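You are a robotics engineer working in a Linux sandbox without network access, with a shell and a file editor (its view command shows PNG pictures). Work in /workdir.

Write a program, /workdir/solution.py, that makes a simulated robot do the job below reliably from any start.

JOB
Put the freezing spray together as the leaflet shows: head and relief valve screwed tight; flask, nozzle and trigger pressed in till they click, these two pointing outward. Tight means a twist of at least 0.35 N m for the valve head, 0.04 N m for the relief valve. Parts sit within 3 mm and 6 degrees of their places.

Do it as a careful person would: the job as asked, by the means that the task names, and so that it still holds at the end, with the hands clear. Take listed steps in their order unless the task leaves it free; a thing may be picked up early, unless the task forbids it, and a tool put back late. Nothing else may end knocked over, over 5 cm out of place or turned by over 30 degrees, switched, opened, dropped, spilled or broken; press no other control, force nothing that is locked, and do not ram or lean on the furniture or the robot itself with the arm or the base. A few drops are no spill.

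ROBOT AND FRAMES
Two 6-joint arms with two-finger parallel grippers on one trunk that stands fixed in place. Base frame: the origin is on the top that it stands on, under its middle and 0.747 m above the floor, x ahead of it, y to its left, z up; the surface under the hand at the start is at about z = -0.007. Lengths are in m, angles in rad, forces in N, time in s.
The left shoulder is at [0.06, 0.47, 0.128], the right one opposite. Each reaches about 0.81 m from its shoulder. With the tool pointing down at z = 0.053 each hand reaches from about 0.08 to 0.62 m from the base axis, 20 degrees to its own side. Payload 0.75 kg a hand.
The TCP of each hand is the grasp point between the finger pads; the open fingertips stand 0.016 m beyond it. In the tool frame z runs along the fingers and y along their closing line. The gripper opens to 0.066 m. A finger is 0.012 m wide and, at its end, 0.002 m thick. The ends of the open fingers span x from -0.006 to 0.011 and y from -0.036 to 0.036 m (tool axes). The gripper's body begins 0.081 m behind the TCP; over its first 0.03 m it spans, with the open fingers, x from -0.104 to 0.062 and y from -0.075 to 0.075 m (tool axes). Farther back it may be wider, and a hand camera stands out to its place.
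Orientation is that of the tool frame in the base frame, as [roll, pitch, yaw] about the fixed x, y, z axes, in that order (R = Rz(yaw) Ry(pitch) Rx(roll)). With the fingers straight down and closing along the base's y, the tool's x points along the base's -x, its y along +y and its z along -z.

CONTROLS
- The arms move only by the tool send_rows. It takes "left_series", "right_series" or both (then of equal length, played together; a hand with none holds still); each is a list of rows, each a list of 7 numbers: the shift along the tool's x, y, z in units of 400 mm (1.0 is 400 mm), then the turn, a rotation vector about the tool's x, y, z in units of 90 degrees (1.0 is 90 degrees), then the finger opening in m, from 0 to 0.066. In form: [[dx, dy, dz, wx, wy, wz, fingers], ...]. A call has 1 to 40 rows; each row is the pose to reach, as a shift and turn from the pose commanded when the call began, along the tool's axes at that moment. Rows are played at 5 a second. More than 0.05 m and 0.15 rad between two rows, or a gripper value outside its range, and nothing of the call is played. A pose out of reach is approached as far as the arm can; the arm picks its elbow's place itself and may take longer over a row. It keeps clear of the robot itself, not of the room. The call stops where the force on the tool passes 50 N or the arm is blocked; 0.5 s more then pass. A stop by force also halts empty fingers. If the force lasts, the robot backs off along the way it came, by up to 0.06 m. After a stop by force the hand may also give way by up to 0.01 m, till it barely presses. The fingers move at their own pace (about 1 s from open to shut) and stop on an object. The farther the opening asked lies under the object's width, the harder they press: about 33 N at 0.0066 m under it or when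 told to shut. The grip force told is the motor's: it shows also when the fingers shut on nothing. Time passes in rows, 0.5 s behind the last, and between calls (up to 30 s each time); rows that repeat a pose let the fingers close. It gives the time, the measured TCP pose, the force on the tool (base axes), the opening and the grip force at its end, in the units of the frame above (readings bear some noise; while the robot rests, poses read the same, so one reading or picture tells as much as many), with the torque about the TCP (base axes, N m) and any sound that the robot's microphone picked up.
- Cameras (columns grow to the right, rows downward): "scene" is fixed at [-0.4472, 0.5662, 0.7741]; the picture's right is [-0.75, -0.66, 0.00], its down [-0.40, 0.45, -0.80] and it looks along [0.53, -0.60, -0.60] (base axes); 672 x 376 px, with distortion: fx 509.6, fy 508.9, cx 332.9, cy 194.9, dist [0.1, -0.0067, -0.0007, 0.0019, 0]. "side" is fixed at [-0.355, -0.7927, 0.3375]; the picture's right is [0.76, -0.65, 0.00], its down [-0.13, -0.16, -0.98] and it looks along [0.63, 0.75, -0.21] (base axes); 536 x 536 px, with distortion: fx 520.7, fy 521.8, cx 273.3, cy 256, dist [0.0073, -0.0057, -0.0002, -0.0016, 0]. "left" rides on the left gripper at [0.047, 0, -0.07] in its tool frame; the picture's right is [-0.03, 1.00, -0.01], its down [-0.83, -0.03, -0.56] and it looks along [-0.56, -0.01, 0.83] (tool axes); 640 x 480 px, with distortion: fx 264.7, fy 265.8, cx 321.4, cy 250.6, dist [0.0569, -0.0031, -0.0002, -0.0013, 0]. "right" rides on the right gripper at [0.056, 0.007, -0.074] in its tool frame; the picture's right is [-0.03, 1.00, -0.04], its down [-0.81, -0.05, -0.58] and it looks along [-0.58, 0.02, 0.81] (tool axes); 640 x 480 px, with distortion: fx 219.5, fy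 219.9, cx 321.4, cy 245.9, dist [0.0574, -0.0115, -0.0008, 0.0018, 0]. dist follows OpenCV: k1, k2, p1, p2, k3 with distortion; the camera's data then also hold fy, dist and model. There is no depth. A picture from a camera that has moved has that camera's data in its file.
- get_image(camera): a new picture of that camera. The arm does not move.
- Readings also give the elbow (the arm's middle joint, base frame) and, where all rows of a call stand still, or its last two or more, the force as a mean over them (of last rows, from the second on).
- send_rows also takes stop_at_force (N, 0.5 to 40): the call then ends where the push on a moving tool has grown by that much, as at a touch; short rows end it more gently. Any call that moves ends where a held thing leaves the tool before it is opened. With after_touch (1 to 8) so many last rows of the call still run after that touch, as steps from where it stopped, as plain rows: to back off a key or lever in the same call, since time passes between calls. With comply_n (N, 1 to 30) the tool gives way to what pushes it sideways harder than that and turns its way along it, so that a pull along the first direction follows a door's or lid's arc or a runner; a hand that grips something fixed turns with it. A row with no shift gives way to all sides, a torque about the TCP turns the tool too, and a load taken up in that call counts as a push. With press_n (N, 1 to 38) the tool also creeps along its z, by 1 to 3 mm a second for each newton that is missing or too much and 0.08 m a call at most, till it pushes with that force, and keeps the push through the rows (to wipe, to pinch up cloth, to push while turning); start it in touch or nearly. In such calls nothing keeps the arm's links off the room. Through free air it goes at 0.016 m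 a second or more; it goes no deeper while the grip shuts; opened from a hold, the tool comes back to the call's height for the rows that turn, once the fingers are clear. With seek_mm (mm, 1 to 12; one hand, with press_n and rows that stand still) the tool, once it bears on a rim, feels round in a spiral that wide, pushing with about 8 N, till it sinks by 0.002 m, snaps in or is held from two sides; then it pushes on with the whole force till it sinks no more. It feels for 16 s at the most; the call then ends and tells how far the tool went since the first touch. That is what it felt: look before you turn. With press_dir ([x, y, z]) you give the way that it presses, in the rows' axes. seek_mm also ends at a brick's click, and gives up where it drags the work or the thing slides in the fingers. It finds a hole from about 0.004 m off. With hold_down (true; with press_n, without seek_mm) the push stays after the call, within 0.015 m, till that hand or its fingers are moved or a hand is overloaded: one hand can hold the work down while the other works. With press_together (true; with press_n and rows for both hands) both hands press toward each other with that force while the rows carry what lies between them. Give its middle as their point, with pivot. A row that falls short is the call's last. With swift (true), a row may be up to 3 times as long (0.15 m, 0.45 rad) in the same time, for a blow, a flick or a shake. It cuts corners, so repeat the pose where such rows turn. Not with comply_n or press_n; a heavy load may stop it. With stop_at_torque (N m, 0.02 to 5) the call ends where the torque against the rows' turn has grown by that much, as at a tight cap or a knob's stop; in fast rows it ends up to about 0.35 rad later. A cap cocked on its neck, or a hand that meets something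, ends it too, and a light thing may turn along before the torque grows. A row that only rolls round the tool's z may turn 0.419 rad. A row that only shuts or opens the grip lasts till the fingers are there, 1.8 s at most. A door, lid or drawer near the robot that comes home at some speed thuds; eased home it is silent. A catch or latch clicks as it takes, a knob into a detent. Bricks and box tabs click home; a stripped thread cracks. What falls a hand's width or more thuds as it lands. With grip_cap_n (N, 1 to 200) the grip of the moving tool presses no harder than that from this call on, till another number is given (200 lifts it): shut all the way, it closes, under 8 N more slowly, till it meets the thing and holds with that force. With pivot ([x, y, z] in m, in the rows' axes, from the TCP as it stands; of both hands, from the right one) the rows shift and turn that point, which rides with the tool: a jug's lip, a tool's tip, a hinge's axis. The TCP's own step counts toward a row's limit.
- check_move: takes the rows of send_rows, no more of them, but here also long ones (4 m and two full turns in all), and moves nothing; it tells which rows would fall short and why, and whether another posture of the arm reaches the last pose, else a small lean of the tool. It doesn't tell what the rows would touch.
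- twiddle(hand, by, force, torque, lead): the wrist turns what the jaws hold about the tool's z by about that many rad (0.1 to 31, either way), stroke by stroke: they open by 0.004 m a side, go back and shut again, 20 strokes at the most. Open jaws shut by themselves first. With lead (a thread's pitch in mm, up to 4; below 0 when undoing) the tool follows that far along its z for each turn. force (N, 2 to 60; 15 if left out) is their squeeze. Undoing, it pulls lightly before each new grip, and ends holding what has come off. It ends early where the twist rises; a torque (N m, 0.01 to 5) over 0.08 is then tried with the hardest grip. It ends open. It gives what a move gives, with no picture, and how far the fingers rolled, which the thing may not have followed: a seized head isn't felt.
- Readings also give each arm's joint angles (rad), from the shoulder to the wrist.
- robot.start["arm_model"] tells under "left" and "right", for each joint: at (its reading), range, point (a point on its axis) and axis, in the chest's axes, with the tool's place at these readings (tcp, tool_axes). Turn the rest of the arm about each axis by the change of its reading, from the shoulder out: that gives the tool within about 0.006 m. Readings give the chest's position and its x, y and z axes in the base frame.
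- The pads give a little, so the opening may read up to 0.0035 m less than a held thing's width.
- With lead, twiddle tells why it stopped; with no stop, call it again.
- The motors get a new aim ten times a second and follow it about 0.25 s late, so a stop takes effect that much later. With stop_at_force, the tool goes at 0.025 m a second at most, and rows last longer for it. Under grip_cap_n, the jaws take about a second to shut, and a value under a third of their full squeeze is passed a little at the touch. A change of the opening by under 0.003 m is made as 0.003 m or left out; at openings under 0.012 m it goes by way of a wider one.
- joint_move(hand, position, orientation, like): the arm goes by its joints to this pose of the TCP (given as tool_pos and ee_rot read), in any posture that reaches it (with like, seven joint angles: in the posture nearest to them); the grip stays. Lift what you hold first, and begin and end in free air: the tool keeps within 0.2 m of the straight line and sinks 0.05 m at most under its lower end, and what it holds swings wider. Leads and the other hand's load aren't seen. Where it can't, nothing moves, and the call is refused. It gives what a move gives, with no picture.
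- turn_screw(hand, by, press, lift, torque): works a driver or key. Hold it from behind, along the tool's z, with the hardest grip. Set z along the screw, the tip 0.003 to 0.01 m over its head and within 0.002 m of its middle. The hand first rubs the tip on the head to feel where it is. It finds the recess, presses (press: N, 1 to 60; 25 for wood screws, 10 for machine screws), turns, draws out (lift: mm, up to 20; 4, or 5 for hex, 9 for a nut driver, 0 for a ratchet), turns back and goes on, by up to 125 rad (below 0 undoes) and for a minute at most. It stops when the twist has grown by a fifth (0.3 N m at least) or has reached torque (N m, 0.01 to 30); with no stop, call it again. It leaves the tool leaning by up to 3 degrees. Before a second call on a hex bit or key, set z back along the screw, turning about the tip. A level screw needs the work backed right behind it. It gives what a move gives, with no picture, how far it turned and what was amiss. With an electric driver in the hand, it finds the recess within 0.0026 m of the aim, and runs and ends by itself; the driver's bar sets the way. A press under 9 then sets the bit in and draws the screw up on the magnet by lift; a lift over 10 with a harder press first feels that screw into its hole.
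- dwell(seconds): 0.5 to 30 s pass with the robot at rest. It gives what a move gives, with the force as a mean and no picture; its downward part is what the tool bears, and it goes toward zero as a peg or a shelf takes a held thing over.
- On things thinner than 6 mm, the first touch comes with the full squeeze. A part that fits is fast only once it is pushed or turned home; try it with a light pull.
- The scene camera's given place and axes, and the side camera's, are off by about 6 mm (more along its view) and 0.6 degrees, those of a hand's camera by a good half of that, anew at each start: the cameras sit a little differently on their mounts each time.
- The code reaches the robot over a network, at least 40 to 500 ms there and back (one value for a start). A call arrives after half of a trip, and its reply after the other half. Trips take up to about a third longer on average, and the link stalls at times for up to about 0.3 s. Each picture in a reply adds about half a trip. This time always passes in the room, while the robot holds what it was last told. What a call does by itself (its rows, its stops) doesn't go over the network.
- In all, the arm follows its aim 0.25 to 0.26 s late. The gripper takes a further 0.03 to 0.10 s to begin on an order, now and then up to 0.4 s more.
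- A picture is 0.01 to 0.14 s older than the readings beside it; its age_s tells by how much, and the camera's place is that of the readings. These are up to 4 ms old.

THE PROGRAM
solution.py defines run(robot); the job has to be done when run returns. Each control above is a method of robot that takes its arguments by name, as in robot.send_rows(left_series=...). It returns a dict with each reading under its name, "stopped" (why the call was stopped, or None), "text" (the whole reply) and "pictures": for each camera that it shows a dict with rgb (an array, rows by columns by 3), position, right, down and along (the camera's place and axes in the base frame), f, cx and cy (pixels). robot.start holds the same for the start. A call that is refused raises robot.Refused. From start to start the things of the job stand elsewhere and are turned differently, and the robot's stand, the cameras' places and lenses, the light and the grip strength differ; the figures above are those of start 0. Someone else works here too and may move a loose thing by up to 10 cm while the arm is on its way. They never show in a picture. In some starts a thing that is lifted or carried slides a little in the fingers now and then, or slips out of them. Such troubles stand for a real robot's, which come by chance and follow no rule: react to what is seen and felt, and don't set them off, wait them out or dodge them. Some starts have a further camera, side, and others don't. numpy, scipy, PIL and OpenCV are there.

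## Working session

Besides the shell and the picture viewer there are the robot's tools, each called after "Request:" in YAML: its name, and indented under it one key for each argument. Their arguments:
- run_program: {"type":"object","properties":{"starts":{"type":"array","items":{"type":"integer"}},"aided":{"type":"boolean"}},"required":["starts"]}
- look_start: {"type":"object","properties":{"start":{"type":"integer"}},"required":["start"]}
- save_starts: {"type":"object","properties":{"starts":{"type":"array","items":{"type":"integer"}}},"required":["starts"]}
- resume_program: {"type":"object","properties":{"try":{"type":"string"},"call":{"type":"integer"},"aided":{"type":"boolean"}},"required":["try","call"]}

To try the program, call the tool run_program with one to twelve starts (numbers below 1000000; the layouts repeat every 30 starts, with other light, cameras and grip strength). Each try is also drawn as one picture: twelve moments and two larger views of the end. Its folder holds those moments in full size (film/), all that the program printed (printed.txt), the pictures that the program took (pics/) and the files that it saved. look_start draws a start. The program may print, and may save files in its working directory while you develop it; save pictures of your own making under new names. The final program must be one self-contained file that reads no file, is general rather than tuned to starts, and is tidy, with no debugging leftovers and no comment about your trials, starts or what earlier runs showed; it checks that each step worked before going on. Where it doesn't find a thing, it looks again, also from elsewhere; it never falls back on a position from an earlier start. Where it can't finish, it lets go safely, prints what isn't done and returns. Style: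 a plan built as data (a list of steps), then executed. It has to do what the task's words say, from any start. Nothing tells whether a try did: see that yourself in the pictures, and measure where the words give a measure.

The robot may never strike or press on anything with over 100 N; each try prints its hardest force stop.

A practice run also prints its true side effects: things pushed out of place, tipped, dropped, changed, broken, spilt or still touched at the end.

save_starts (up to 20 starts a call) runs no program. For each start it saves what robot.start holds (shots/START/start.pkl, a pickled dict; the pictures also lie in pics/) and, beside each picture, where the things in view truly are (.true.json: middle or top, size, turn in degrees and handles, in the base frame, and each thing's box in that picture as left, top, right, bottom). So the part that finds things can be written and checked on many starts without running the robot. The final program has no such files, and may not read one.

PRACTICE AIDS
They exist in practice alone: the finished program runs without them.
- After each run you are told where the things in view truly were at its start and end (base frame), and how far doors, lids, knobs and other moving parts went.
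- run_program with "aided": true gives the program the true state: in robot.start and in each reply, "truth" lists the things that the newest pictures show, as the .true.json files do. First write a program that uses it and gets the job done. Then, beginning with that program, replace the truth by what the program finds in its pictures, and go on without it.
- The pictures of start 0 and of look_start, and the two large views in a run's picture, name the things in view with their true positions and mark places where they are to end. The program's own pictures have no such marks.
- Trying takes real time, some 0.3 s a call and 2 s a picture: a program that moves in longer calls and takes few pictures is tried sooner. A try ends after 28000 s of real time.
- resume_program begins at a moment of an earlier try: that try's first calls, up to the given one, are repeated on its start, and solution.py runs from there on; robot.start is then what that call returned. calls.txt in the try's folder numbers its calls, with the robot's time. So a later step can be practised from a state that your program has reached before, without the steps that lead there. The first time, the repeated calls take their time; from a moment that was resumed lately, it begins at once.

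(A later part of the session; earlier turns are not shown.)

```bash
cd /workdir && ls -la . lib w runs | head -100 && cat lib/a_geometry.py lib/b_solids.py lib/d_pictures.py
```

```text
.:
total 40
drwxr-xr-x  8 agent agent 4096 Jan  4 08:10 .
drwxr-xr-x 22 root  root  4096 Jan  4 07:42 ..
drwxr-xr-x  2 agent agent 4096 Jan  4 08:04 lib
drwxr-xr-x  2 agent agent 4096 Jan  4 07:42 pics
drwxr-xr-x 11 agent agent 4096 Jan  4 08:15 runs
drwxr-xr-x 41 agent agent 4096 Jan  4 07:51 shots
-rw-r--r--  1 agent agent 3731 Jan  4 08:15 solution.py
drwxr-xr-x  3 agent agent 4096 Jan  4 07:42 start0
drwxr-xr-x  2 agent agent 4096 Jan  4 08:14 w

lib:
total 28
drwxr-xr-x 2 agent agent 4096 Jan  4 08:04 .
drwxr-xr-x 8 agent agent 4096 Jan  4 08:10 ..
-rw-r--r-- 1 agent agent 1658 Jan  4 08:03 a_geometry.py
-rw-r--r-- 1 agent agent 7107 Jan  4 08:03 b_solids.py
-rw-r--r-- 1 agent agent 4841 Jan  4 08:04 d_pictures.py

runs:
total 44
drwxr-xr-x 11 agent agent 4096 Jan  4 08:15 .
drwxr-xr-x  8 agent agent 4096 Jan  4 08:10 ..
drwxr-xr-x  4 agent agent 4096 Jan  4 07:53 004_start0
drwxr-xr-x  4 agent agent 4096 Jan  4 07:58 005_start0
drwxr-xr-x  4 agent agent 4096 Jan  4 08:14 006_start1
drwxr-xr-x  4 agent agent 4096 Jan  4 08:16 007_start11
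drwxr-xr-x  4 agent agent 4096 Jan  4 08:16 007_start19
drwxr-xr-x  4 agent agent 4096 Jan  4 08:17 007_start22
drwxr-xr-x  4 agent agent 4096 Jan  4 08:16 007_start23
drwxr-xr-x  4 agent agent 4096 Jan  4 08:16 007_start26
drwxr-xr-x  4 agent agent 4096 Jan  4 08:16 007_start7

w:
total 13776
drwxr-xr-x 2 agent agent    4096 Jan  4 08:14 .
drwxr-xr-x 8 agent agent    4096 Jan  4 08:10 ..
-rw-r--r-- 1 agent agent  154522 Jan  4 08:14 a.png
-rw-r--r-- 1 agent agent 1854649 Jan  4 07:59 b.png
-rw-r--r-- 1 agent agent    2768 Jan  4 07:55 base.py
-rw-r--r-- 1 agent agent  107262 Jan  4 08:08 bundle.pkl
-rw-r--r-- 1 agent agent    5783 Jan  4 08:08 bundle.py
-rw-r--r-- 1 agent agent     514 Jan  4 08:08 err.py
-rw-r--r-- 1 agent agent    1818 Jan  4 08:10 err2.py
-rw-r--r-- 1 agent agent    2472 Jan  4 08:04 ffit.py
-rw-r--r-- 1 agent agent    1184 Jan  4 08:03 fing.py
-rw-r--r-- 1 agent agent     774 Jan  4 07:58 id.py
-rw-r--r-- 1 agent agent    1121 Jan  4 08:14 id2.py
-rw-r--r-- 1 agent agent  151934 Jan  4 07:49 lay.png
-rw-r--r-- 1 agent agent    1885 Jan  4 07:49 lay.py
-rw-r--r-- 1 agent agent     602 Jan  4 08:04 ld.py
-rw-r--r-- 1 agent agent 3212288 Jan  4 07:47 m0.png
-rw-r--r-- 1 agent agent 4285974 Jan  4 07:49 m1.png
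-rw-r--r-- 1 agent agent     650 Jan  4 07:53 mont.py
-rw-r--r-- 1 agent agent    7399 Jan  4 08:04 mount.pkl
-rw-r--r-- 1 agent agent    1307 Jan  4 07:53 ov.py
-rw-r--r-- 1 agent agent    1837 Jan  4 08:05 restart.py
-rw-r--r-- 1 agent agent    3017 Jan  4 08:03 shapes.py
-rw-r--r-- 1 agent agent    1781 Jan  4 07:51 st.py
-rw-r--r-- 1 agent agent 2694021 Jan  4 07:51 z.png
-rw-r--r-- 1 agent agent 1546303 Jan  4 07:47 z2.png
import cv2
import numpy as np
from scipy.spatial import ConvexHull
from scipy.spatial.transform import Rotation

MM = 0.001
DEG = np.pi / 180
X, Y, Z = np.eye(3)


# ---------------------------------------------------------------- geometry

def rot(vector):
    return cv2.Rodrigues(np.asarray(vector, float))[0]


def rotvec(matrix):
    return Rotation.from_matrix(matrix).as_rotvec()


def frame(position=(0, 0, 0), rotation=None):
    pose = np.eye(4)
    pose[:3, 3] = position
    if rotation is not None:
        pose[:3, :3] = rotation
    return pose


def inverse(pose):
    return frame(-pose[:3, :3].T @ pose[:3, 3], pose[:3, :3].T)


def apply(pose, points):
    return np.asarray(points, float) @ pose[:3, :3].T + pose[:3, 3]


def nudged(pose, twist):
    """The pose shifted, and turned about its own origin, in the axes it is given in."""
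    return frame(pose[:3, 3] + twist[:3], rot(twist[3:]) @ pose[:3, :3])


def shifted(pose, shift):
    return frame(pose[:3, 3] + shift, pose[:3, :3])


def twist_between(start, goal):
    return np.r_[goal[:3, 3] - start[:3, 3], rotvec(goal[:3, :3] @ start[:3, :3].T)]


def norm(vectors):
    return np.sqrt(np.sum(np.square(vectors), axis=-1))


def unit(vectors):
    return vectors / np.maximum(norm(vectors), 1e-12)[..., None]


def dot(a, b):
    return np.sum(a * b, axis=-1)


def wrap(angle):
    return (angle + np.pi) % (2 * np.pi) - np.pi


def bearing(vector):
    return np.arctan2(vector[1], vector[0])


def turn_onto(a, b):
    """The smallest rotation vector that takes direction a to direction b."""
    axis = np.cross(a, b)
    return unit(axis) * np.arctan2(norm(axis), a @ b)


# ---------------------------------------------------------------- solids (mm)

class Lathe:
    """A solid of revolution. The profile (r, z) runs with the material on its left."""

    def __init__(self, colour, profile, at=(0, 0, 0), axis=Z, creases=(), hollow=False):
        self.colour = colour
        self.pose = frame(at, rot(turn_onto(Z, axis)))
        self.back = inverse(self.pose)
        corners = np.array(profile, float)
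        self.a = corners if hollow else corners[:-1]
        self.b = np.roll(corners, -1, 0) if hollow else corners[1:]
        self.normal = unit(self.b - self.a)[:, ::-1] * [1, -1]
        rims, flanks = [], []
        for i, (a, b) in enumerate(zip(self.a, self.b)):
            if hollow or i > 0:
                count = 8 * int(np.clip(a[0] / 2.1 + 1, 2, 9))
                before, after = self.normal[i - 1], self.normal[i]
                convex = before[0] * after[1] > before[1] * after[0]
                rims += [(i, 2 * np.pi * j / count, 2 * np.pi * a[0] / count, convex, i in creases)
                         for j in range(count)]
            if self.normal[i, 0] > 0.05:
                count = int(np.clip(norm(b - a) / 1.7, 1, 24))
                flanks += [(i, (j + 0.5) / count, side, count)
                           for j in range(count) for side in (-1, 1)]
        i, angle, length, self.convex, self.crease = map(np.array, zip(*rims))
        self.rim = self.spun(self.a[i], angle)
        self.rim_step = np.c_[-np.sin(angle), np.cos(angle), 0 * angle] * length[:, None]
        self.rim_faces = self.spun(self.normal[i - 1], angle), self.spun(self.normal[i], angle)
        self.flanks = list(map(np.array, zip(*flanks)))
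        self.points = apply(self.pose, self.rim)

    @staticmethod
    def spun(rz, angle):
        return np.c_[rz[:, 0] * np.cos(angle), rz[:, 0] * np.sin(angle), rz[:, 1]]

    def edges(self, eye):
        """Edge samples seen from eye: point, step along the edge, outward direction, kind."""
        eye = apply(self.back, eye)
        out, kind = edge_kinds(eye - self.rim, *self.rim_faces, self.convex, self.crease)
        i, share, side, count = self.flanks
        a, b, n = self.a[i], self.b[i], self.normal[i]
        cosine = (a[:, 0] + n[:, 1] / n[:, 0] * (a[:, 1] - eye[2])) / max(norm(eye[:2]), 1e-6)
        angle = bearing(eye) + side * np.arccos(np.clip(cosine, -1, 1))
        points = np.vstack([self.rim, self.spun(a + (b - a) * share[:, None], angle)])
        steps = np.vstack([self.rim_step, self.spun((b - a) / count[:, None], angle)])
        out = np.vstack([out, self.spun(n, angle)])
        turn = self.pose[:3, :3].T
        return (apply(self.pose, points), steps @ turn, out @ turn,
                np.r_[kind, np.where(abs(cosine) < 1, OUTLINE, HIDDEN)])

    def blocks(self, points, ends):
        """Which of the segments from the points to the ends pass through the surface."""
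        p = apply(self.back, points)
        d = apply(self.back, ends) - p
        dr, dz = (self.b - self.a).T
        flat = abs(dz) < 1e-6
        slope = dr / np.where(flat, 1, dz)
        pp, pd, dd = (dot(u[:, :2], v[:, :2])[:, None] for u, v in ((p, p), (p, d), (d, d)))
        height, rise = p[:, 2:] - self.a[:, 1], d[:, 2:] + 1e-9
        r0, r1 = self.a[:, 0] + slope * height, slope * rise
        qa, qb, qc = dd - r1 * r1 + 1e-9, pd - r0 * r1, pp - r0 * r0
        disc = qb * qb - qa * qc
        t = -height / rise
        r2 = pp + 2 * t * pd + t * t * dd
        hit = flat & (t > 0) & (t < 1) & ((r2 - self.a[:, 0] ** 2) * (r2 - self.b[:, 0] ** 2) < 0)
        for sign in (-1, 1):
            t = (sign * np.sqrt(abs(disc)) - qb) / qa
            z = height + t * rise
            hit |= ~flat & (disc > 0) & (t > 0) & (t < 1) & (z * (z - dz) < 0)
        return hit.any(1)


class Block:
    """The convex hull of some points."""

    def __init__(self, colour, corners):
        self.colour = colour
        corners = np.array(corners, float)
        hull = ConvexHull(corners)
        self.planes = hull.equations
        sides = {}
        for face, neighbours in enumerate(hull.neighbors):
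            for other in neighbours:
                if self.planes[face, :3] @ self.planes[other, :3] < 0.995:
                    shared = sorted(set(hull.simplices[face]) & set(hull.simplices[other]))
                    sides[tuple(shared)] = self.planes[face, :3], self.planes[other, :3]
        samples = []
        for (i, j), faces in sorted(sides.items()):
            way = corners[j] - corners[i]
            count = int(np.clip(norm(way) / 1.7, 2, 30))
            samples += [(corners[i] + way * (k + 0.5) / count, way / count, *faces)
                        for k in range(count)]
        self.points, self.steps, *self.faces = map(np.array, zip(*samples))

    def edges(self, eye):
        return self.points, self.steps, *edge_kinds(eye - self.points, *self.faces, True, False)

    def blocks(self, points, ends):
        gap = points @ self.planes[:, :3].T + self.planes[:, 3]
        rate = (ends - points) @ self.planes[:, :3].T + 1e-9
        t = -gap / rate
        return (np.where(rate < 0, t, 0).max(1, initial=0)
                < np.where(rate > 0, t, 1).min(1, initial=1))


HIDDEN, CREASE, OUTLINE = range(3)


def edge_kinds(sight, face_a, face_b, convex, crease):
    front_a, front_b = dot(sight, face_a) > 0, dot(sight, face_b) > 0
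    kind = np.where((front_a != front_b) & convex, OUTLINE,
                    np.where(front_a & front_b & crease, CREASE, HIDDEN))
    return unit(face_a + face_b), kind


def box(colour, xs, ys, zs):
    return Block(colour, [(x, y, z) for x in xs for y in ys for z in zs])


def prism(colour, outline, width):
    return Block(colour, [(x, y, z) for x, z in outline for y in (-width / 2, width / 2)])


def rod(colour, radius, bottom, top, at=(0, 0, 0), axis=Z):
    return Lathe(colour, [(0, bottom), (radius, bottom), (radius, top), (0, top)], at, axis)


class Shape:
    """A rigid thing made of solids."""

    def __init__(self, *solids):
        self.solids = solids
        self.points = np.vstack([solid.points for solid in solids])
        self.middle = (self.points.min(0) + self.points.max(0)) / 2
        self.radius = norm(self.points - self.middle).max() + 3

    def edges(self, eye):
        """The solids' edge samples, and for each sample the number of its solid."""
        found = [solid.edges(eye) for solid in self.solids]
        owner = np.concatenate([np.full(len(f[0]), i) for i, f in enumerate(found)])
        return *(np.concatenate(column) for column in zip(*found)), owner

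    def blocks(self, points, ends):
        ends = np.broadcast_to(ends, points.shape)
        way = ends - points
        t = np.clip(dot(self.middle - points, way) / dot(way, way), 0, 1)
        near = norm(points + t[:, None] * way - self.middle) < self.radius
        hit = np.zeros(len(points), bool)
        for solid in self.solids:
            todo = np.flatnonzero(near & ~hit)
            if len(todo):
                hit[todo] = solid.blocks(points[todo], ends[todo])
        return hit


# ---------------------------------------------------------------- pictures

class Picture:
    """One camera picture with its lens and the pose that the robot states for it."""

    def __init__(self, data):
        self.rgb = cv2.GaussianBlur(np.asarray(data["rgb"], np.float32), (0, 0), 0.7)
        self.size = np.array(self.rgb.shape[1::-1])
        axes = np.array([data["right"], data["down"], data["along"]]).T
        self.stated = frame(data["position"], Rotation.from_matrix(axes).as_matrix())
        self.focal = np.array([data["f"], data.get("fy", data["f"])])
        self.centre = np.array([data["cx"], data["cy"]]) + PIXEL_SHIFT
        self.dist = data.get("dist", np.zeros(5))

    def project(self, points):
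        """Pixels of points given in the camera's frame."""
        k1, k2, p1, p2, k3 = self.dist
        x, y = np.moveaxis(points[..., :2] / np.maximum(points[..., 2:], 1e-4), -1, 0)
        r2 = np.minimum(x * x + y * y, 3.5)
        radial = 1 + r2 * (k1 + r2 * (k2 + r2 * k3))
        xy, xx, yy = (np.clip(v, -3.5, 3.5) for v in (x * y, x * x, y * y))
        bent = np.stack([x * radial + 2 * p1 * xy + p2 * (r2 + 2 * xx),
                         y * radial + 2 * p2 * xy + p1 * (r2 + 2 * yy)], -1)
        return bent * self.focal + self.centre

    def contains(self, pixels, margin=4):
        return np.all((pixels > margin) & (pixels < self.size - 1 - margin), axis=-1)

    def colours(self, pixels):
        flat = pixels.reshape(len(pixels), -1, 2).astype(np.float32)
        found = cv2.remap(self.rgb, flat, None, cv2.INTER_LINEAR, borderMode=cv2.BORDER_REPLICATE)
        return found.reshape(*pixels.shape[:-1], 3)

    def edge_offsets(self, pixels, normals, reach):
        """How far along each normal the nearest clear edge lies, and its strength."""
        along = np.arange(-reach - 1, reach + 1.01, 0.5)
        across = normals[:, ::-1] * [1, -1]
        grid = (pixels[:, None, None] + normals[:, None, None] * along[:, None, None]
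                + across[:, None, None] * np.array([-1.2, 0, 1.2])[:, None])
        profile = self.colours(grid).mean(2)
        change = profile[:, 2:] - profile[:, :-2]
        slope = norm(change - 0.4 * change.mean(-1, keepdims=True))
        left, mid, right = slope[:, :-2], slope[:, 1:-1], slope[:, 2:]
        merit = mid * (mid >= left) * (mid > right) * np.exp(-(along[2:-2] / reach) ** 2)
        best = merit.argmax(1)
        left, mid, right, merit = (v[np.arange(len(best)), best] for v in (left, mid, right, merit))
        fine = 0.25 * (right - left) / np.maximum(2 * mid - left - right, 1e-6)
        return along[2:-2][best] + np.clip(fine, -0.25, 0.25), mid * (merit > 0)


class Body:
    """A shape at a pose and a size."""

    def __init__(self, shape, pose, scale=1.0):
        self.shape, self.pose, self.factor = shape, pose, scale * MM

    def local(self, points):
        return (points - self.pose[:3, 3]) @ self.pose[:3, :3] / self.factor

    def world(self, points):
        return apply(self.pose, np.asarray(points) * self.factor)

    def blocks(self, points, ends):
        return self.shape.blocks(self.local(points), self.local(ends))


class Outline:
    """The edge samples of a body that a camera at some pose would see."""

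    def __init__(self, picture, camera, body, screens=()):
        eye, view = camera[:3, 3], inverse(camera)
        points, steps, out, kind, owner = body.shape.edges(body.local(eye))
        index = np.flatnonzero(kind != HIDDEN)
        lifted = body.world(points + 0.25 * out)
        index = index[~body.blocks(lifted[index], eye)]
        self.whole = len(index)
        seen = apply(view, lifted[index])
        index = index[picture.contains(picture.project(seen)) & (seen[:, 2] > 0.01)]
        for screen in screens:
            index = index[~screen.blocks(body.world(points[index] + out[index]), eye)]
            index = index[~screen.blocks(lifted[index], eye)]
        self.index, self.kind, self.owner = index, kind[index], owner[index]
        self.points = body.world(points[index])
        self.pixels = picture.project(apply(view, self.points))
        ahead, outside = (picture.project(apply(view, body.world(points[index] + 0.1 * v[index])))
                          - self.pixels for v in (steps, out))
        self.lengths = 10 * norm(ahead)
        self.normals = unit(ahead)[:, ::-1] * [1, -1]
        self.normals *= np.where(dot(self.normals, outside) < 0, -1, 1)[:, None]
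        moved = picture.project(apply(view, self.points[:, None] + 1e-5 * np.eye(3)))
        self.pull = dot(moved - self.pixels[:, None], self.normals[:, None]) / 1e-5

    def slopes(self, pose):
        """Pixels along the normals for each unit of a twist of the samples about this pose."""
        return np.c_[self.pull, np.cross(self.points - pose[:3, 3], self.pull)]
```

```bash
cd /workdir && cat w/ld.py w/base.py w/shapes.py solution.py w/st.py w/mont.py
```

```text
import glob,pickle,sys,os,time
PIXEL_SHIFT=float(os.environ.get('PS',0))
for _f in sorted(glob.glob('/workdir/lib/*.py')): exec(compile(open(_f).read(),_f,'exec'))
np.set_printoptions(precision=2,suppress=True,linewidth=200)
def tool(r,h): return frame(r[h+'_tool_pos'],Rotation.from_euler('xyz',r[h+'_ee_rot']).as_matrix())
def canvas(pic,s=2): return cv2.resize((255*(pic.rgb[...,::-1]/255)**.7).astype(np.uint8),None,fx=s,fy=s,interpolation=cv2.INTER_CUBIC)
def dots(im,px,col=(0,255,255),s=2):
    for u in px: cv2.circle(im,tuple(int(v) for v in np.round(((u+.5)*s-.5)*8)),5,col,-1,cv2.LINE_AA,3)
import numpy as np, cv2, pickle, os, time
from scipy.spatial.transform import Rotation as Ro
np.set_printoptions(precision=4,suppress=True,linewidth=200)
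def down(yaw,tilt=0.):
    # yaw: direction in which the camera looks; tilt>0: fingers point forward
    return (Ro.from_euler('z',yaw)*Ro.from_euler('y',-tilt)).as_matrix()@np.diag([-1.,1,-1])
class X:
    def __init__(s,robot):
        s.r=robot; s.last=robot.start; s.log=[]; s.pics=[]
        s.cmd={h:s.pose(h) for h in('left','right')}; s.g={h:s.last[h+'_opening'] for h in('left','right')}
    def pose(s,h): return np.array(s.last[h+'_tool_pos']),Ro.from_euler('xyz',s.last[h+'_ee_rot']).as_matrix()
    def rec(s,r,tag):
        if 'left_tool_pos' in r: s.last=r
        s.log.append(dict(r,tag=tag,cmd=dict(s.cmd))); return r
    def go(s,h,p=None,R=None,g=None,step=.03,hold=1,**kw):
        p0,R0=s.cmd[h]; p=p0 if p is None else np.array(p,float); R=R0 if R is None else R
        if g is not None: s.g[h]=g
        d=R0.T@(p-p0); w=Ro.from_matrix(R0.T@R).as_rotvec()
        n=int(max(1,np.ceil(np.linalg.norm(d)/step),np.ceil(np.linalg.norm(w)/.12)))
        rows=[[*(d*min(1,k/n)/.4),*(w*min(1,k/n)/(np.pi/2)),s.g[h]] for k in range(1,n+1+hold)]
        r=s.r.send_rows(**{h+'_series':[[float(x) for x in a] for a in rows]},**kw); s.cmd[h]=(p,R); s.rec(r,'go '+h)
        q,Q=s.pose(h)
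        print(len(s.log),h,'t',r['time'],'to',p,'err',np.round((q-p)*1000,1),np.round(np.degrees(Ro.from_matrix(Q@R.T).as_rotvec()),1),'F',r[h+'_ft_force'],'op',r[h+'_opening'],r['stopped'],list(r.get('pictures',{})))
        return r
    def pic(s,c): return s.rec(s.r.get_image(camera=c),'pic '+c)
    def save(s): pickle.dump([s.r.start]+s.log,open('log.pkl','wb'))
JI=[0,1,3,4,5,6]
class Kin:
    def __init__(s,start,h):
        m=start['arm_model'][h]; c=np.array(start['chest position'])
        s.at=np.array(m['at'])[JI]; s.pt=np.array(m['point'])[JI]+c; s.ax=np.array(m['axis'])[JI]; s.ax/=np.linalg.norm(s.ax,axis=1)[:,None]
        s.tcp=np.array(m['tcp'])+c; s.R=Ro.from_matrix(np.array(m['tool_axes']).T).as_matrix()
    def fk(s,q,jac=False):
        R=np.eye(3); t=np.zeros(3); A=[];P=[]
        for j in range(6):
            A.append(R@s.ax[j]); P.append(R@s.pt[j]+t)
            Q=cv2.Rodrigues(s.ax[j]*(q[j]-s.at[j]))[0]; t=t+R@(s.pt[j]-Q@s.pt[j]); R=R@Q
        p=R@s.tcp+t
        if jac: return p,R@s.R,np.vstack([np.cross(A,p-np.array(P)).T,np.array(A).T])
        return p,R@s.R
    def ik(s,p,R,q):
        q=np.array(q,float)
        for _ in range(30):
            a,B,J=s.fk(q,True); e=np.r_[p-a,Ro.from_matrix(R@B.T).as_rotvec()]
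            d=np.linalg.solve(J.T@J+1e-6*np.eye(6),J.T@e); q+=d*min(1,.4/(abs(d).max()+1e-12))
            if abs(d).max()<1e-7: break
        return q
P0=dict(fo_r=50,fo_e=4,fo_c=8,fo_R=31,fo_h=26,fo_i=24.8,fo_f=8,
 fl_r=24,fl_b=22.5,fl_bz=2,fl_s=102,fl_sr=21,fl_sz=105,fl_n=17,fl_nz=125,fl_t=15,fl_h=127,fl_m=12,
 sl_r=27.8,sl_i=24.7,sl_h=75, ri_r=23,ri_i=17.5,ri_h=4,
 tu_r=15,tu_z=92,tu_Z=95,tu_k=6,tu_h=105,
 he_r=26,he_b=25.5,he_h=36,he_p=17.5,he_q=17.5,he_d=6.5,he_dz=38,he_pr=3.5,he_pz=49,he_s=3,he_sz=45,
 va_b=6.5,va_z=11,va_r=9,va_Z=27.5,va_c=7.3,va_h=30.6,
 no_r=7,no_h=22,no_p=2.8,no_z=32,no_x=48,no_X=54,no_R=5,no_e=64,no_t=1.5,
 tr_r=7,tr_h=22,tr_w=12,tr_a=12,tr_b=21,tr_x=21,tr_i=18,tr_k=28,tr_kz=14,tr_o=38,tr_n=34,tr_z=-50,
 st_x=110,st_y=65,st_h=8,st_r=15,st_H=104,st_nx=55,st_ny=-35,st_nr=5.5,st_nh=30,st_tx=55,st_ty=40,st_th=58,st_rx=95,st_rw=2.5,st_ry=8,st_rh=58,st_bx=-75,st_bd=9,st_bw=3,st_by=-32,st_bl=25,st_bh=16)
def make(p):
    from types import SimpleNamespace as N
    p=N(**p)
    def peg(c,x): return Lathe(c,[(0,p.he_h),(p.he_d,p.he_h),(p.he_d,p.he_dz),(p.he_pr,p.he_dz),(p.he_pr,p.he_pz-1.5),(p.he_pr-1.5,p.he_pz),(0,p.he_pz)],(x,0,0))
    return dict(
 fo=lambda:Shape(Lathe('black',[(0,0),(p.fo_r,0),(p.fo_r,p.fo_e),(p.fo_R,p.fo_c),(p.fo_R,p.fo_h),(p.fo_i,p.fo_h),(p.fo_i,p.fo_f),(0,p.fo_f)],creases=(4,5))),
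 fl=lambda:Shape(Lathe('steel',[(0,0),(p.fl_b,0),(p.fl_r,p.fl_bz),(p.fl_r,p.fl_s),(p.fl_sr,p.fl_sz),(p.fl_n,p.fl_sz),(p.fl_n,p.fl_nz),(p.fl_t,p.fl_h),(p.fl_m,p.fl_h),(p.fl_m,20),(0,20)],creases=(8,))),
 sl=lambda:Shape(Lathe('blue',[(p.sl_i,0),(p.sl_r,0),(p.sl_r,p.sl_h),(p.sl_i,p.sl_h)],creases=(2,3),hollow=True)),
 ri=lambda:Shape(Lathe('orange',[(p.ri_i,0),(p.ri_r,0),(p.ri_r,p.ri_h),(p.ri_i,p.ri_h)],hollow=True)),
 tu=lambda:Shape(Lathe('brass',[(0,0),(3,0),(3,p.tu_z),(p.tu_r,p.tu_z),(p.tu_r,p.tu_Z),(p.tu_k,p.tu_Z),(p.tu_k,p.tu_h),(0,p.tu_h)],creases=(6,))),
 he=lambda:Shape(Lathe('black',[(0,0),(p.he_b,0),(p.he_r,p.he_h),(0,p.he_h)],creases=(2,)),peg('brass',p.he_p),peg('red',-p.he_q),Lathe('steel',[(0,p.he_h),(p.he_s,p.he_h),(p.he_s,p.he_sz-1),(p.he_s-1,p.he_sz),(0,p.he_sz)])),
 va=lambda:Shape(Lathe('steel',[(0,0),(p.va_b,0),(p.va_b,p.va_z),(p.va_r,p.va_z),(p.va_r,p.va_Z),(0,p.va_Z)]),rod('green',p.va_c,p.va_Z,p.va_h)),
 no=lambda:Shape(rod('brass',p.no_r,0,p.no_h),rod('brass',p.no_p,p.no_h-1,p.no_z-2),Lathe('brass',[(0,2),(p.no_p,2),(p.no_p,p.no_x),(p.no_R,p.no_x),(p.no_R,p.no_X),(p.no_t,p.no_e),(0,p.no_e)],(0,0,p.no_z),X)),
 tr=lambda:Shape(rod('red',p.tr_r,0,p.tr_h),prism('red',[(2,p.tr_a),(p.tr_i+3,p.tr_a),(p.tr_x,p.tr_b),(2,p.tr_b)],p.tr_w),prism('red',[(p.tr_i,p.tr_a),(p.tr_x,p.tr_b),(p.tr_k,p.tr_kz),(p.tr_o,p.tr_z),(p.tr_n,p.tr_z)],p.tr_w)),
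 st=lambda:Shape(box('white',(-p.st_x,p.st_x),(-p.st_y,p.st_y),(0,p.st_h)),rod('white',p.st_r,7,p.st_H,(-50,40,0)),rod('white',p.st_nr,7,p.st_nh,(p.st_nx,p.st_ny,0)),rod('white',p.st_nr,7,p.st_th,(p.st_tx,p.st_ty,0)),
   box('white',(p.st_rx-p.st_rw,p.st_rx+p.st_rw),(p.st_ny-p.st_ry,p.st_ny+p.st_ry),(7,p.st_rh)),*[box('white',(p.st_bx+s*p.st_bd-p.st_bw,p.st_bx+s*p.st_bd+p.st_bw),(p.st_by-p.st_bl,p.st_by+p.st_bl),(7,p.st_bh)) for s in(-1,1)]))
import numpy as np, cv2, pickle, os, time
from scipy.spatial.transform import Rotation as Ro
np.set_printoptions(precision=4,suppress=True,linewidth=200)
def down(yaw,tilt=0.):
    # yaw: direction in which the camera looks; tilt>0: fingers point forward
    return (Ro.from_euler('z',yaw)*Ro.from_euler('y',-tilt)).as_matrix()@np.diag([-1.,1,-1])
class X:
    def __init__(s,robot):
        s.r=robot; s.last=robot.start; s.log=[]; s.pics=[]
        s.cmd={h:s.pose(h) for h in('left','right')}; s.g={h:s.last[h+'_opening'] for h in('left','right')}
    def pose(s,h): return np.array(s.last[h+'_tool_pos']),Ro.from_euler('xyz',s.last[h+'_ee_rot']).as_matrix()
    def rec(s,r,tag):
        if 'left_tool_pos' in r: s.last=r
        s.log.append(dict(r,tag=tag,cmd=dict(s.cmd))); return r
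    def go(s,h,p=None,R=None,g=None,step=.03,hold=1,**kw):
        p0,R0=s.cmd[h]; p=p0 if p is None else np.array(p,float); R=R0 if R is None else R
        if g is not None: s.g[h]=g
        d=R0.T@(p-p0); w=Ro.from_matrix(R0.T@R).as_rotvec()
        n=int(max(1,np.ceil(np.linalg.norm(d)/step),np.ceil(np.linalg.norm(w)/.12)))
        rows=[[*(d*min(1,k/n)/.4),*(w*min(1,k/n)/(np.pi/2)),s.g[h]] for k in range(1,n+1+hold)]
        r=s.r.send_rows(**{h+'_series':[[float(x) for x in a] for a in rows]},**kw); s.cmd[h]=(p,R); s.rec(r,'go '+h)
        q,Q=s.pose(h)
        print(len(s.log),h,'t',r['time'],'to',p,'err',np.round((q-p)*1000,1),np.round(np.degrees(Ro.from_matrix(Q@R.T).as_rotvec()),1),'F',r[h+'_ft_force'],'op',r[h+'_opening'],r['stopped'],list(r.get('pictures',{})))
        return r
    def pic(s,c): return s.rec(s.r.get_image(camera=c),'pic '+c)
    def save(s): pickle.dump([s.r.start]+s.log,open('log.pkl','wb'))
JI=[0,1,3,4,5,6]
class Kin:
    def __init__(s,start,h):
        m=start['arm_model'][h]; c=np.array(start['chest position'])
        s.at=np.array(m['at'])[JI]; s.pt=np.array(m['point'])[JI]+c; s.ax=np.array(m['axis'])[JI]; s.ax/=np.linalg.norm(s.ax,axis=1)[:,None]
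        s.tcp=np.array(m['tcp'])+c; s.R=Ro.from_matrix(np.array(m['tool_axes']).T).as_matrix()
    def fk(s,q,jac=False):
        R=np.eye(3); t=np.zeros(3); A=[];P=[]
        for j in range(6):
            A.append(R@s.ax[j]); P.append(R@s.pt[j]+t)
            Q=cv2.Rodrigues(s.ax[j]*(q[j]-s.at[j]))[0]; t=t+R@(s.pt[j]-Q@s.pt[j]); R=R@Q
        p=R@s.tcp+t
        if jac: return p,R@s.R,np.vstack([np.cross(A,p-np.array(P)).T,np.array(A).T])
        return p,R@s.R
    def ik(s,p,R,q):
        q=np.array(q,float)
        for _ in range(30):
            a,B,J=s.fk(q,True); e=np.r_[p-a,Ro.from_matrix(R@B.T).as_rotvec()]
            d=np.linalg.solve(J.T@J+1e-6*np.eye(6),J.T@e); q+=d*min(1,.4/(abs(d).max()+1e-12))
            if abs(d).max()<1e-7: break
        return q
def run(robot):
    x=X(robot); T={t['name']:t for t in robot.start['truth']}
    try:
      for h,sg in(('left',1),('right',-1)):
        p,R=x.cmd[h]; x.go(h,[.22,np.clip(p[1],-.4,.4),.24]); x.go(h,[.19,.36*sg,.22],down(-1.57*sg))
      x.pic('scene')
      for h,sg in(('left',1),('right',-1)):
        for y in(.36,.27,.18,.09):
            x.go(h,[.18,y*sg,.22],down(-1.57*sg),hold=2); T.update({t['name']:t for t in x.pic(h)['truth']})
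        for n,t in T.items():
            c=np.array(t['centre'])
            if c[1]*sg<0 or n in('leaflet','drying beads tub','spray parts stand'): continue
            R=down(np.arctan2(c[1]-.47*sg,c[0]-.06)); z=max(.11,(t['top_z'] if 'top_z' in t else t['foot_top_z'][1])+.05)
            x.go(h,[*c[:2],.19],R,step=.045,hold=0); x.go(h,[*c[:2],z],R,hold=2); x.pic(h); x.log[-1]['over']=n; x.go(h,[*c[:2],.2],R,step=.045,hold=0)
        x.go(h,[.19,.36*sg,.22],down(-1.57*sg))
    finally: x.save(); print('\n'*3000)
import json,glob,pickle,numpy as np,cv2
def truth(i):
    T={}
    for f in glob.glob(f'/workdir/shots/{i}/pics/*.true.json'):
        for t in json.load(open(f))['things']: T[t['name']]=t
    return T
if __name__=='__main__':
  for i in list(range(30))+[30,47,77,1017,51,53,55,37,41]:
    T=truth(i)
    if 'spray parts stand' not in T: print(i,'nostand',T['dip tube']); continue
    s=T['spray parts stand']; a=np.radians(s['yaw']); R=np.array([[np.cos(a),np.sin(a)],[-np.sin(a),np.cos(a)]]); k=s['size'][0]/.22
    o=f"{i:3d} k={k:.3f}"
    for n in('dip tube','seal ring','relief valve','spray nozzle','spray trigger'):
        if n not in T: continue
        t=T[n]; o+=f" |{np.round(R@(np.array(t['centre'][:2])-s['centre'][:2])*1000/k).astype(int)}"
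        if n[:5]=='spray': o+=f" y{(t['yaw']-s['yaw']+180)%360-180:.0f}"
        if t.get('tilt'): o+=f" T{t['tilt']}"
    print(o)
  tiles=[]
  for i in [17,21,23,25,26,27,7,11,13,16,19,22]:
    best=None
    for c in('scene','side'):
        for t in json.load(open(f'shots/{i}/pics/000_{c}.true.json'))['things']:
            if t['name']=='relief valve' or t['name']=='spray parts stand':
                cam=json.load(open(f'shots/{i}/pics/000_{c}.json'))
                p=np.array(truth(i).get('spray parts stand',t)['centre'])-cam['position']; z=p@cam['along']
                u=int(cam['cx']+cam['f']*(p@cam['right'])/z); v=int(cam['cy']+cam['f']*(p@cam['down'])/z); r=cam['f']*.125/z
        im=cv2.imread(f'shots/{i}/pics/000_{c}.png')
        s=160/r
        tl=cv2.warpAffine(im,np.array([[s,0,160-s*u],[0,s,140-s*v]]),(320,280),flags=cv2.INTER_CUBIC)
        cv2.putText(tl,str(i),(5,25),0,.8,(0,255,255),2); tiles.append(tl)
  cv2.imwrite('w/z.png',np.vstack([np.hstack(tiles[r*6:r*6+6]) for r in range(4)]))
import sys,cv2,numpy as np,os
# usage: mont.py out cols scale files...
out,cols,sc=sys.argv[1],int(sys.argv[2]),float(sys.argv[3]); fs=sys.argv[4:]
W,H=int(640*sc),int(480*sc); T=[]
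for f in fs:
    im=cv2.imread(f); s=min(W/im.shape[1],H/im.shape[0]); im=cv2.resize(im,None,fx=s,fy=s,interpolation=cv2.INTER_AREA if s<1 else cv2.INTER_CUBIC)
    t=np.zeros((H,W,3),np.uint8); t[:min(H,im.shape[0]),:min(W,im.shape[1])]=im[:H,:W]; cv2.putText(t,os.path.basename(f)[:-4],(5,18),0,.55,(0,255,255),1); T.append(t)
while len(T)%cols: T.append(np.zeros((H,W,3),np.uint8))
cv2.imwrite(out,np.vstack([np.hstack(T[i:i+cols]) for i in range(0,len(T),cols)]))
```

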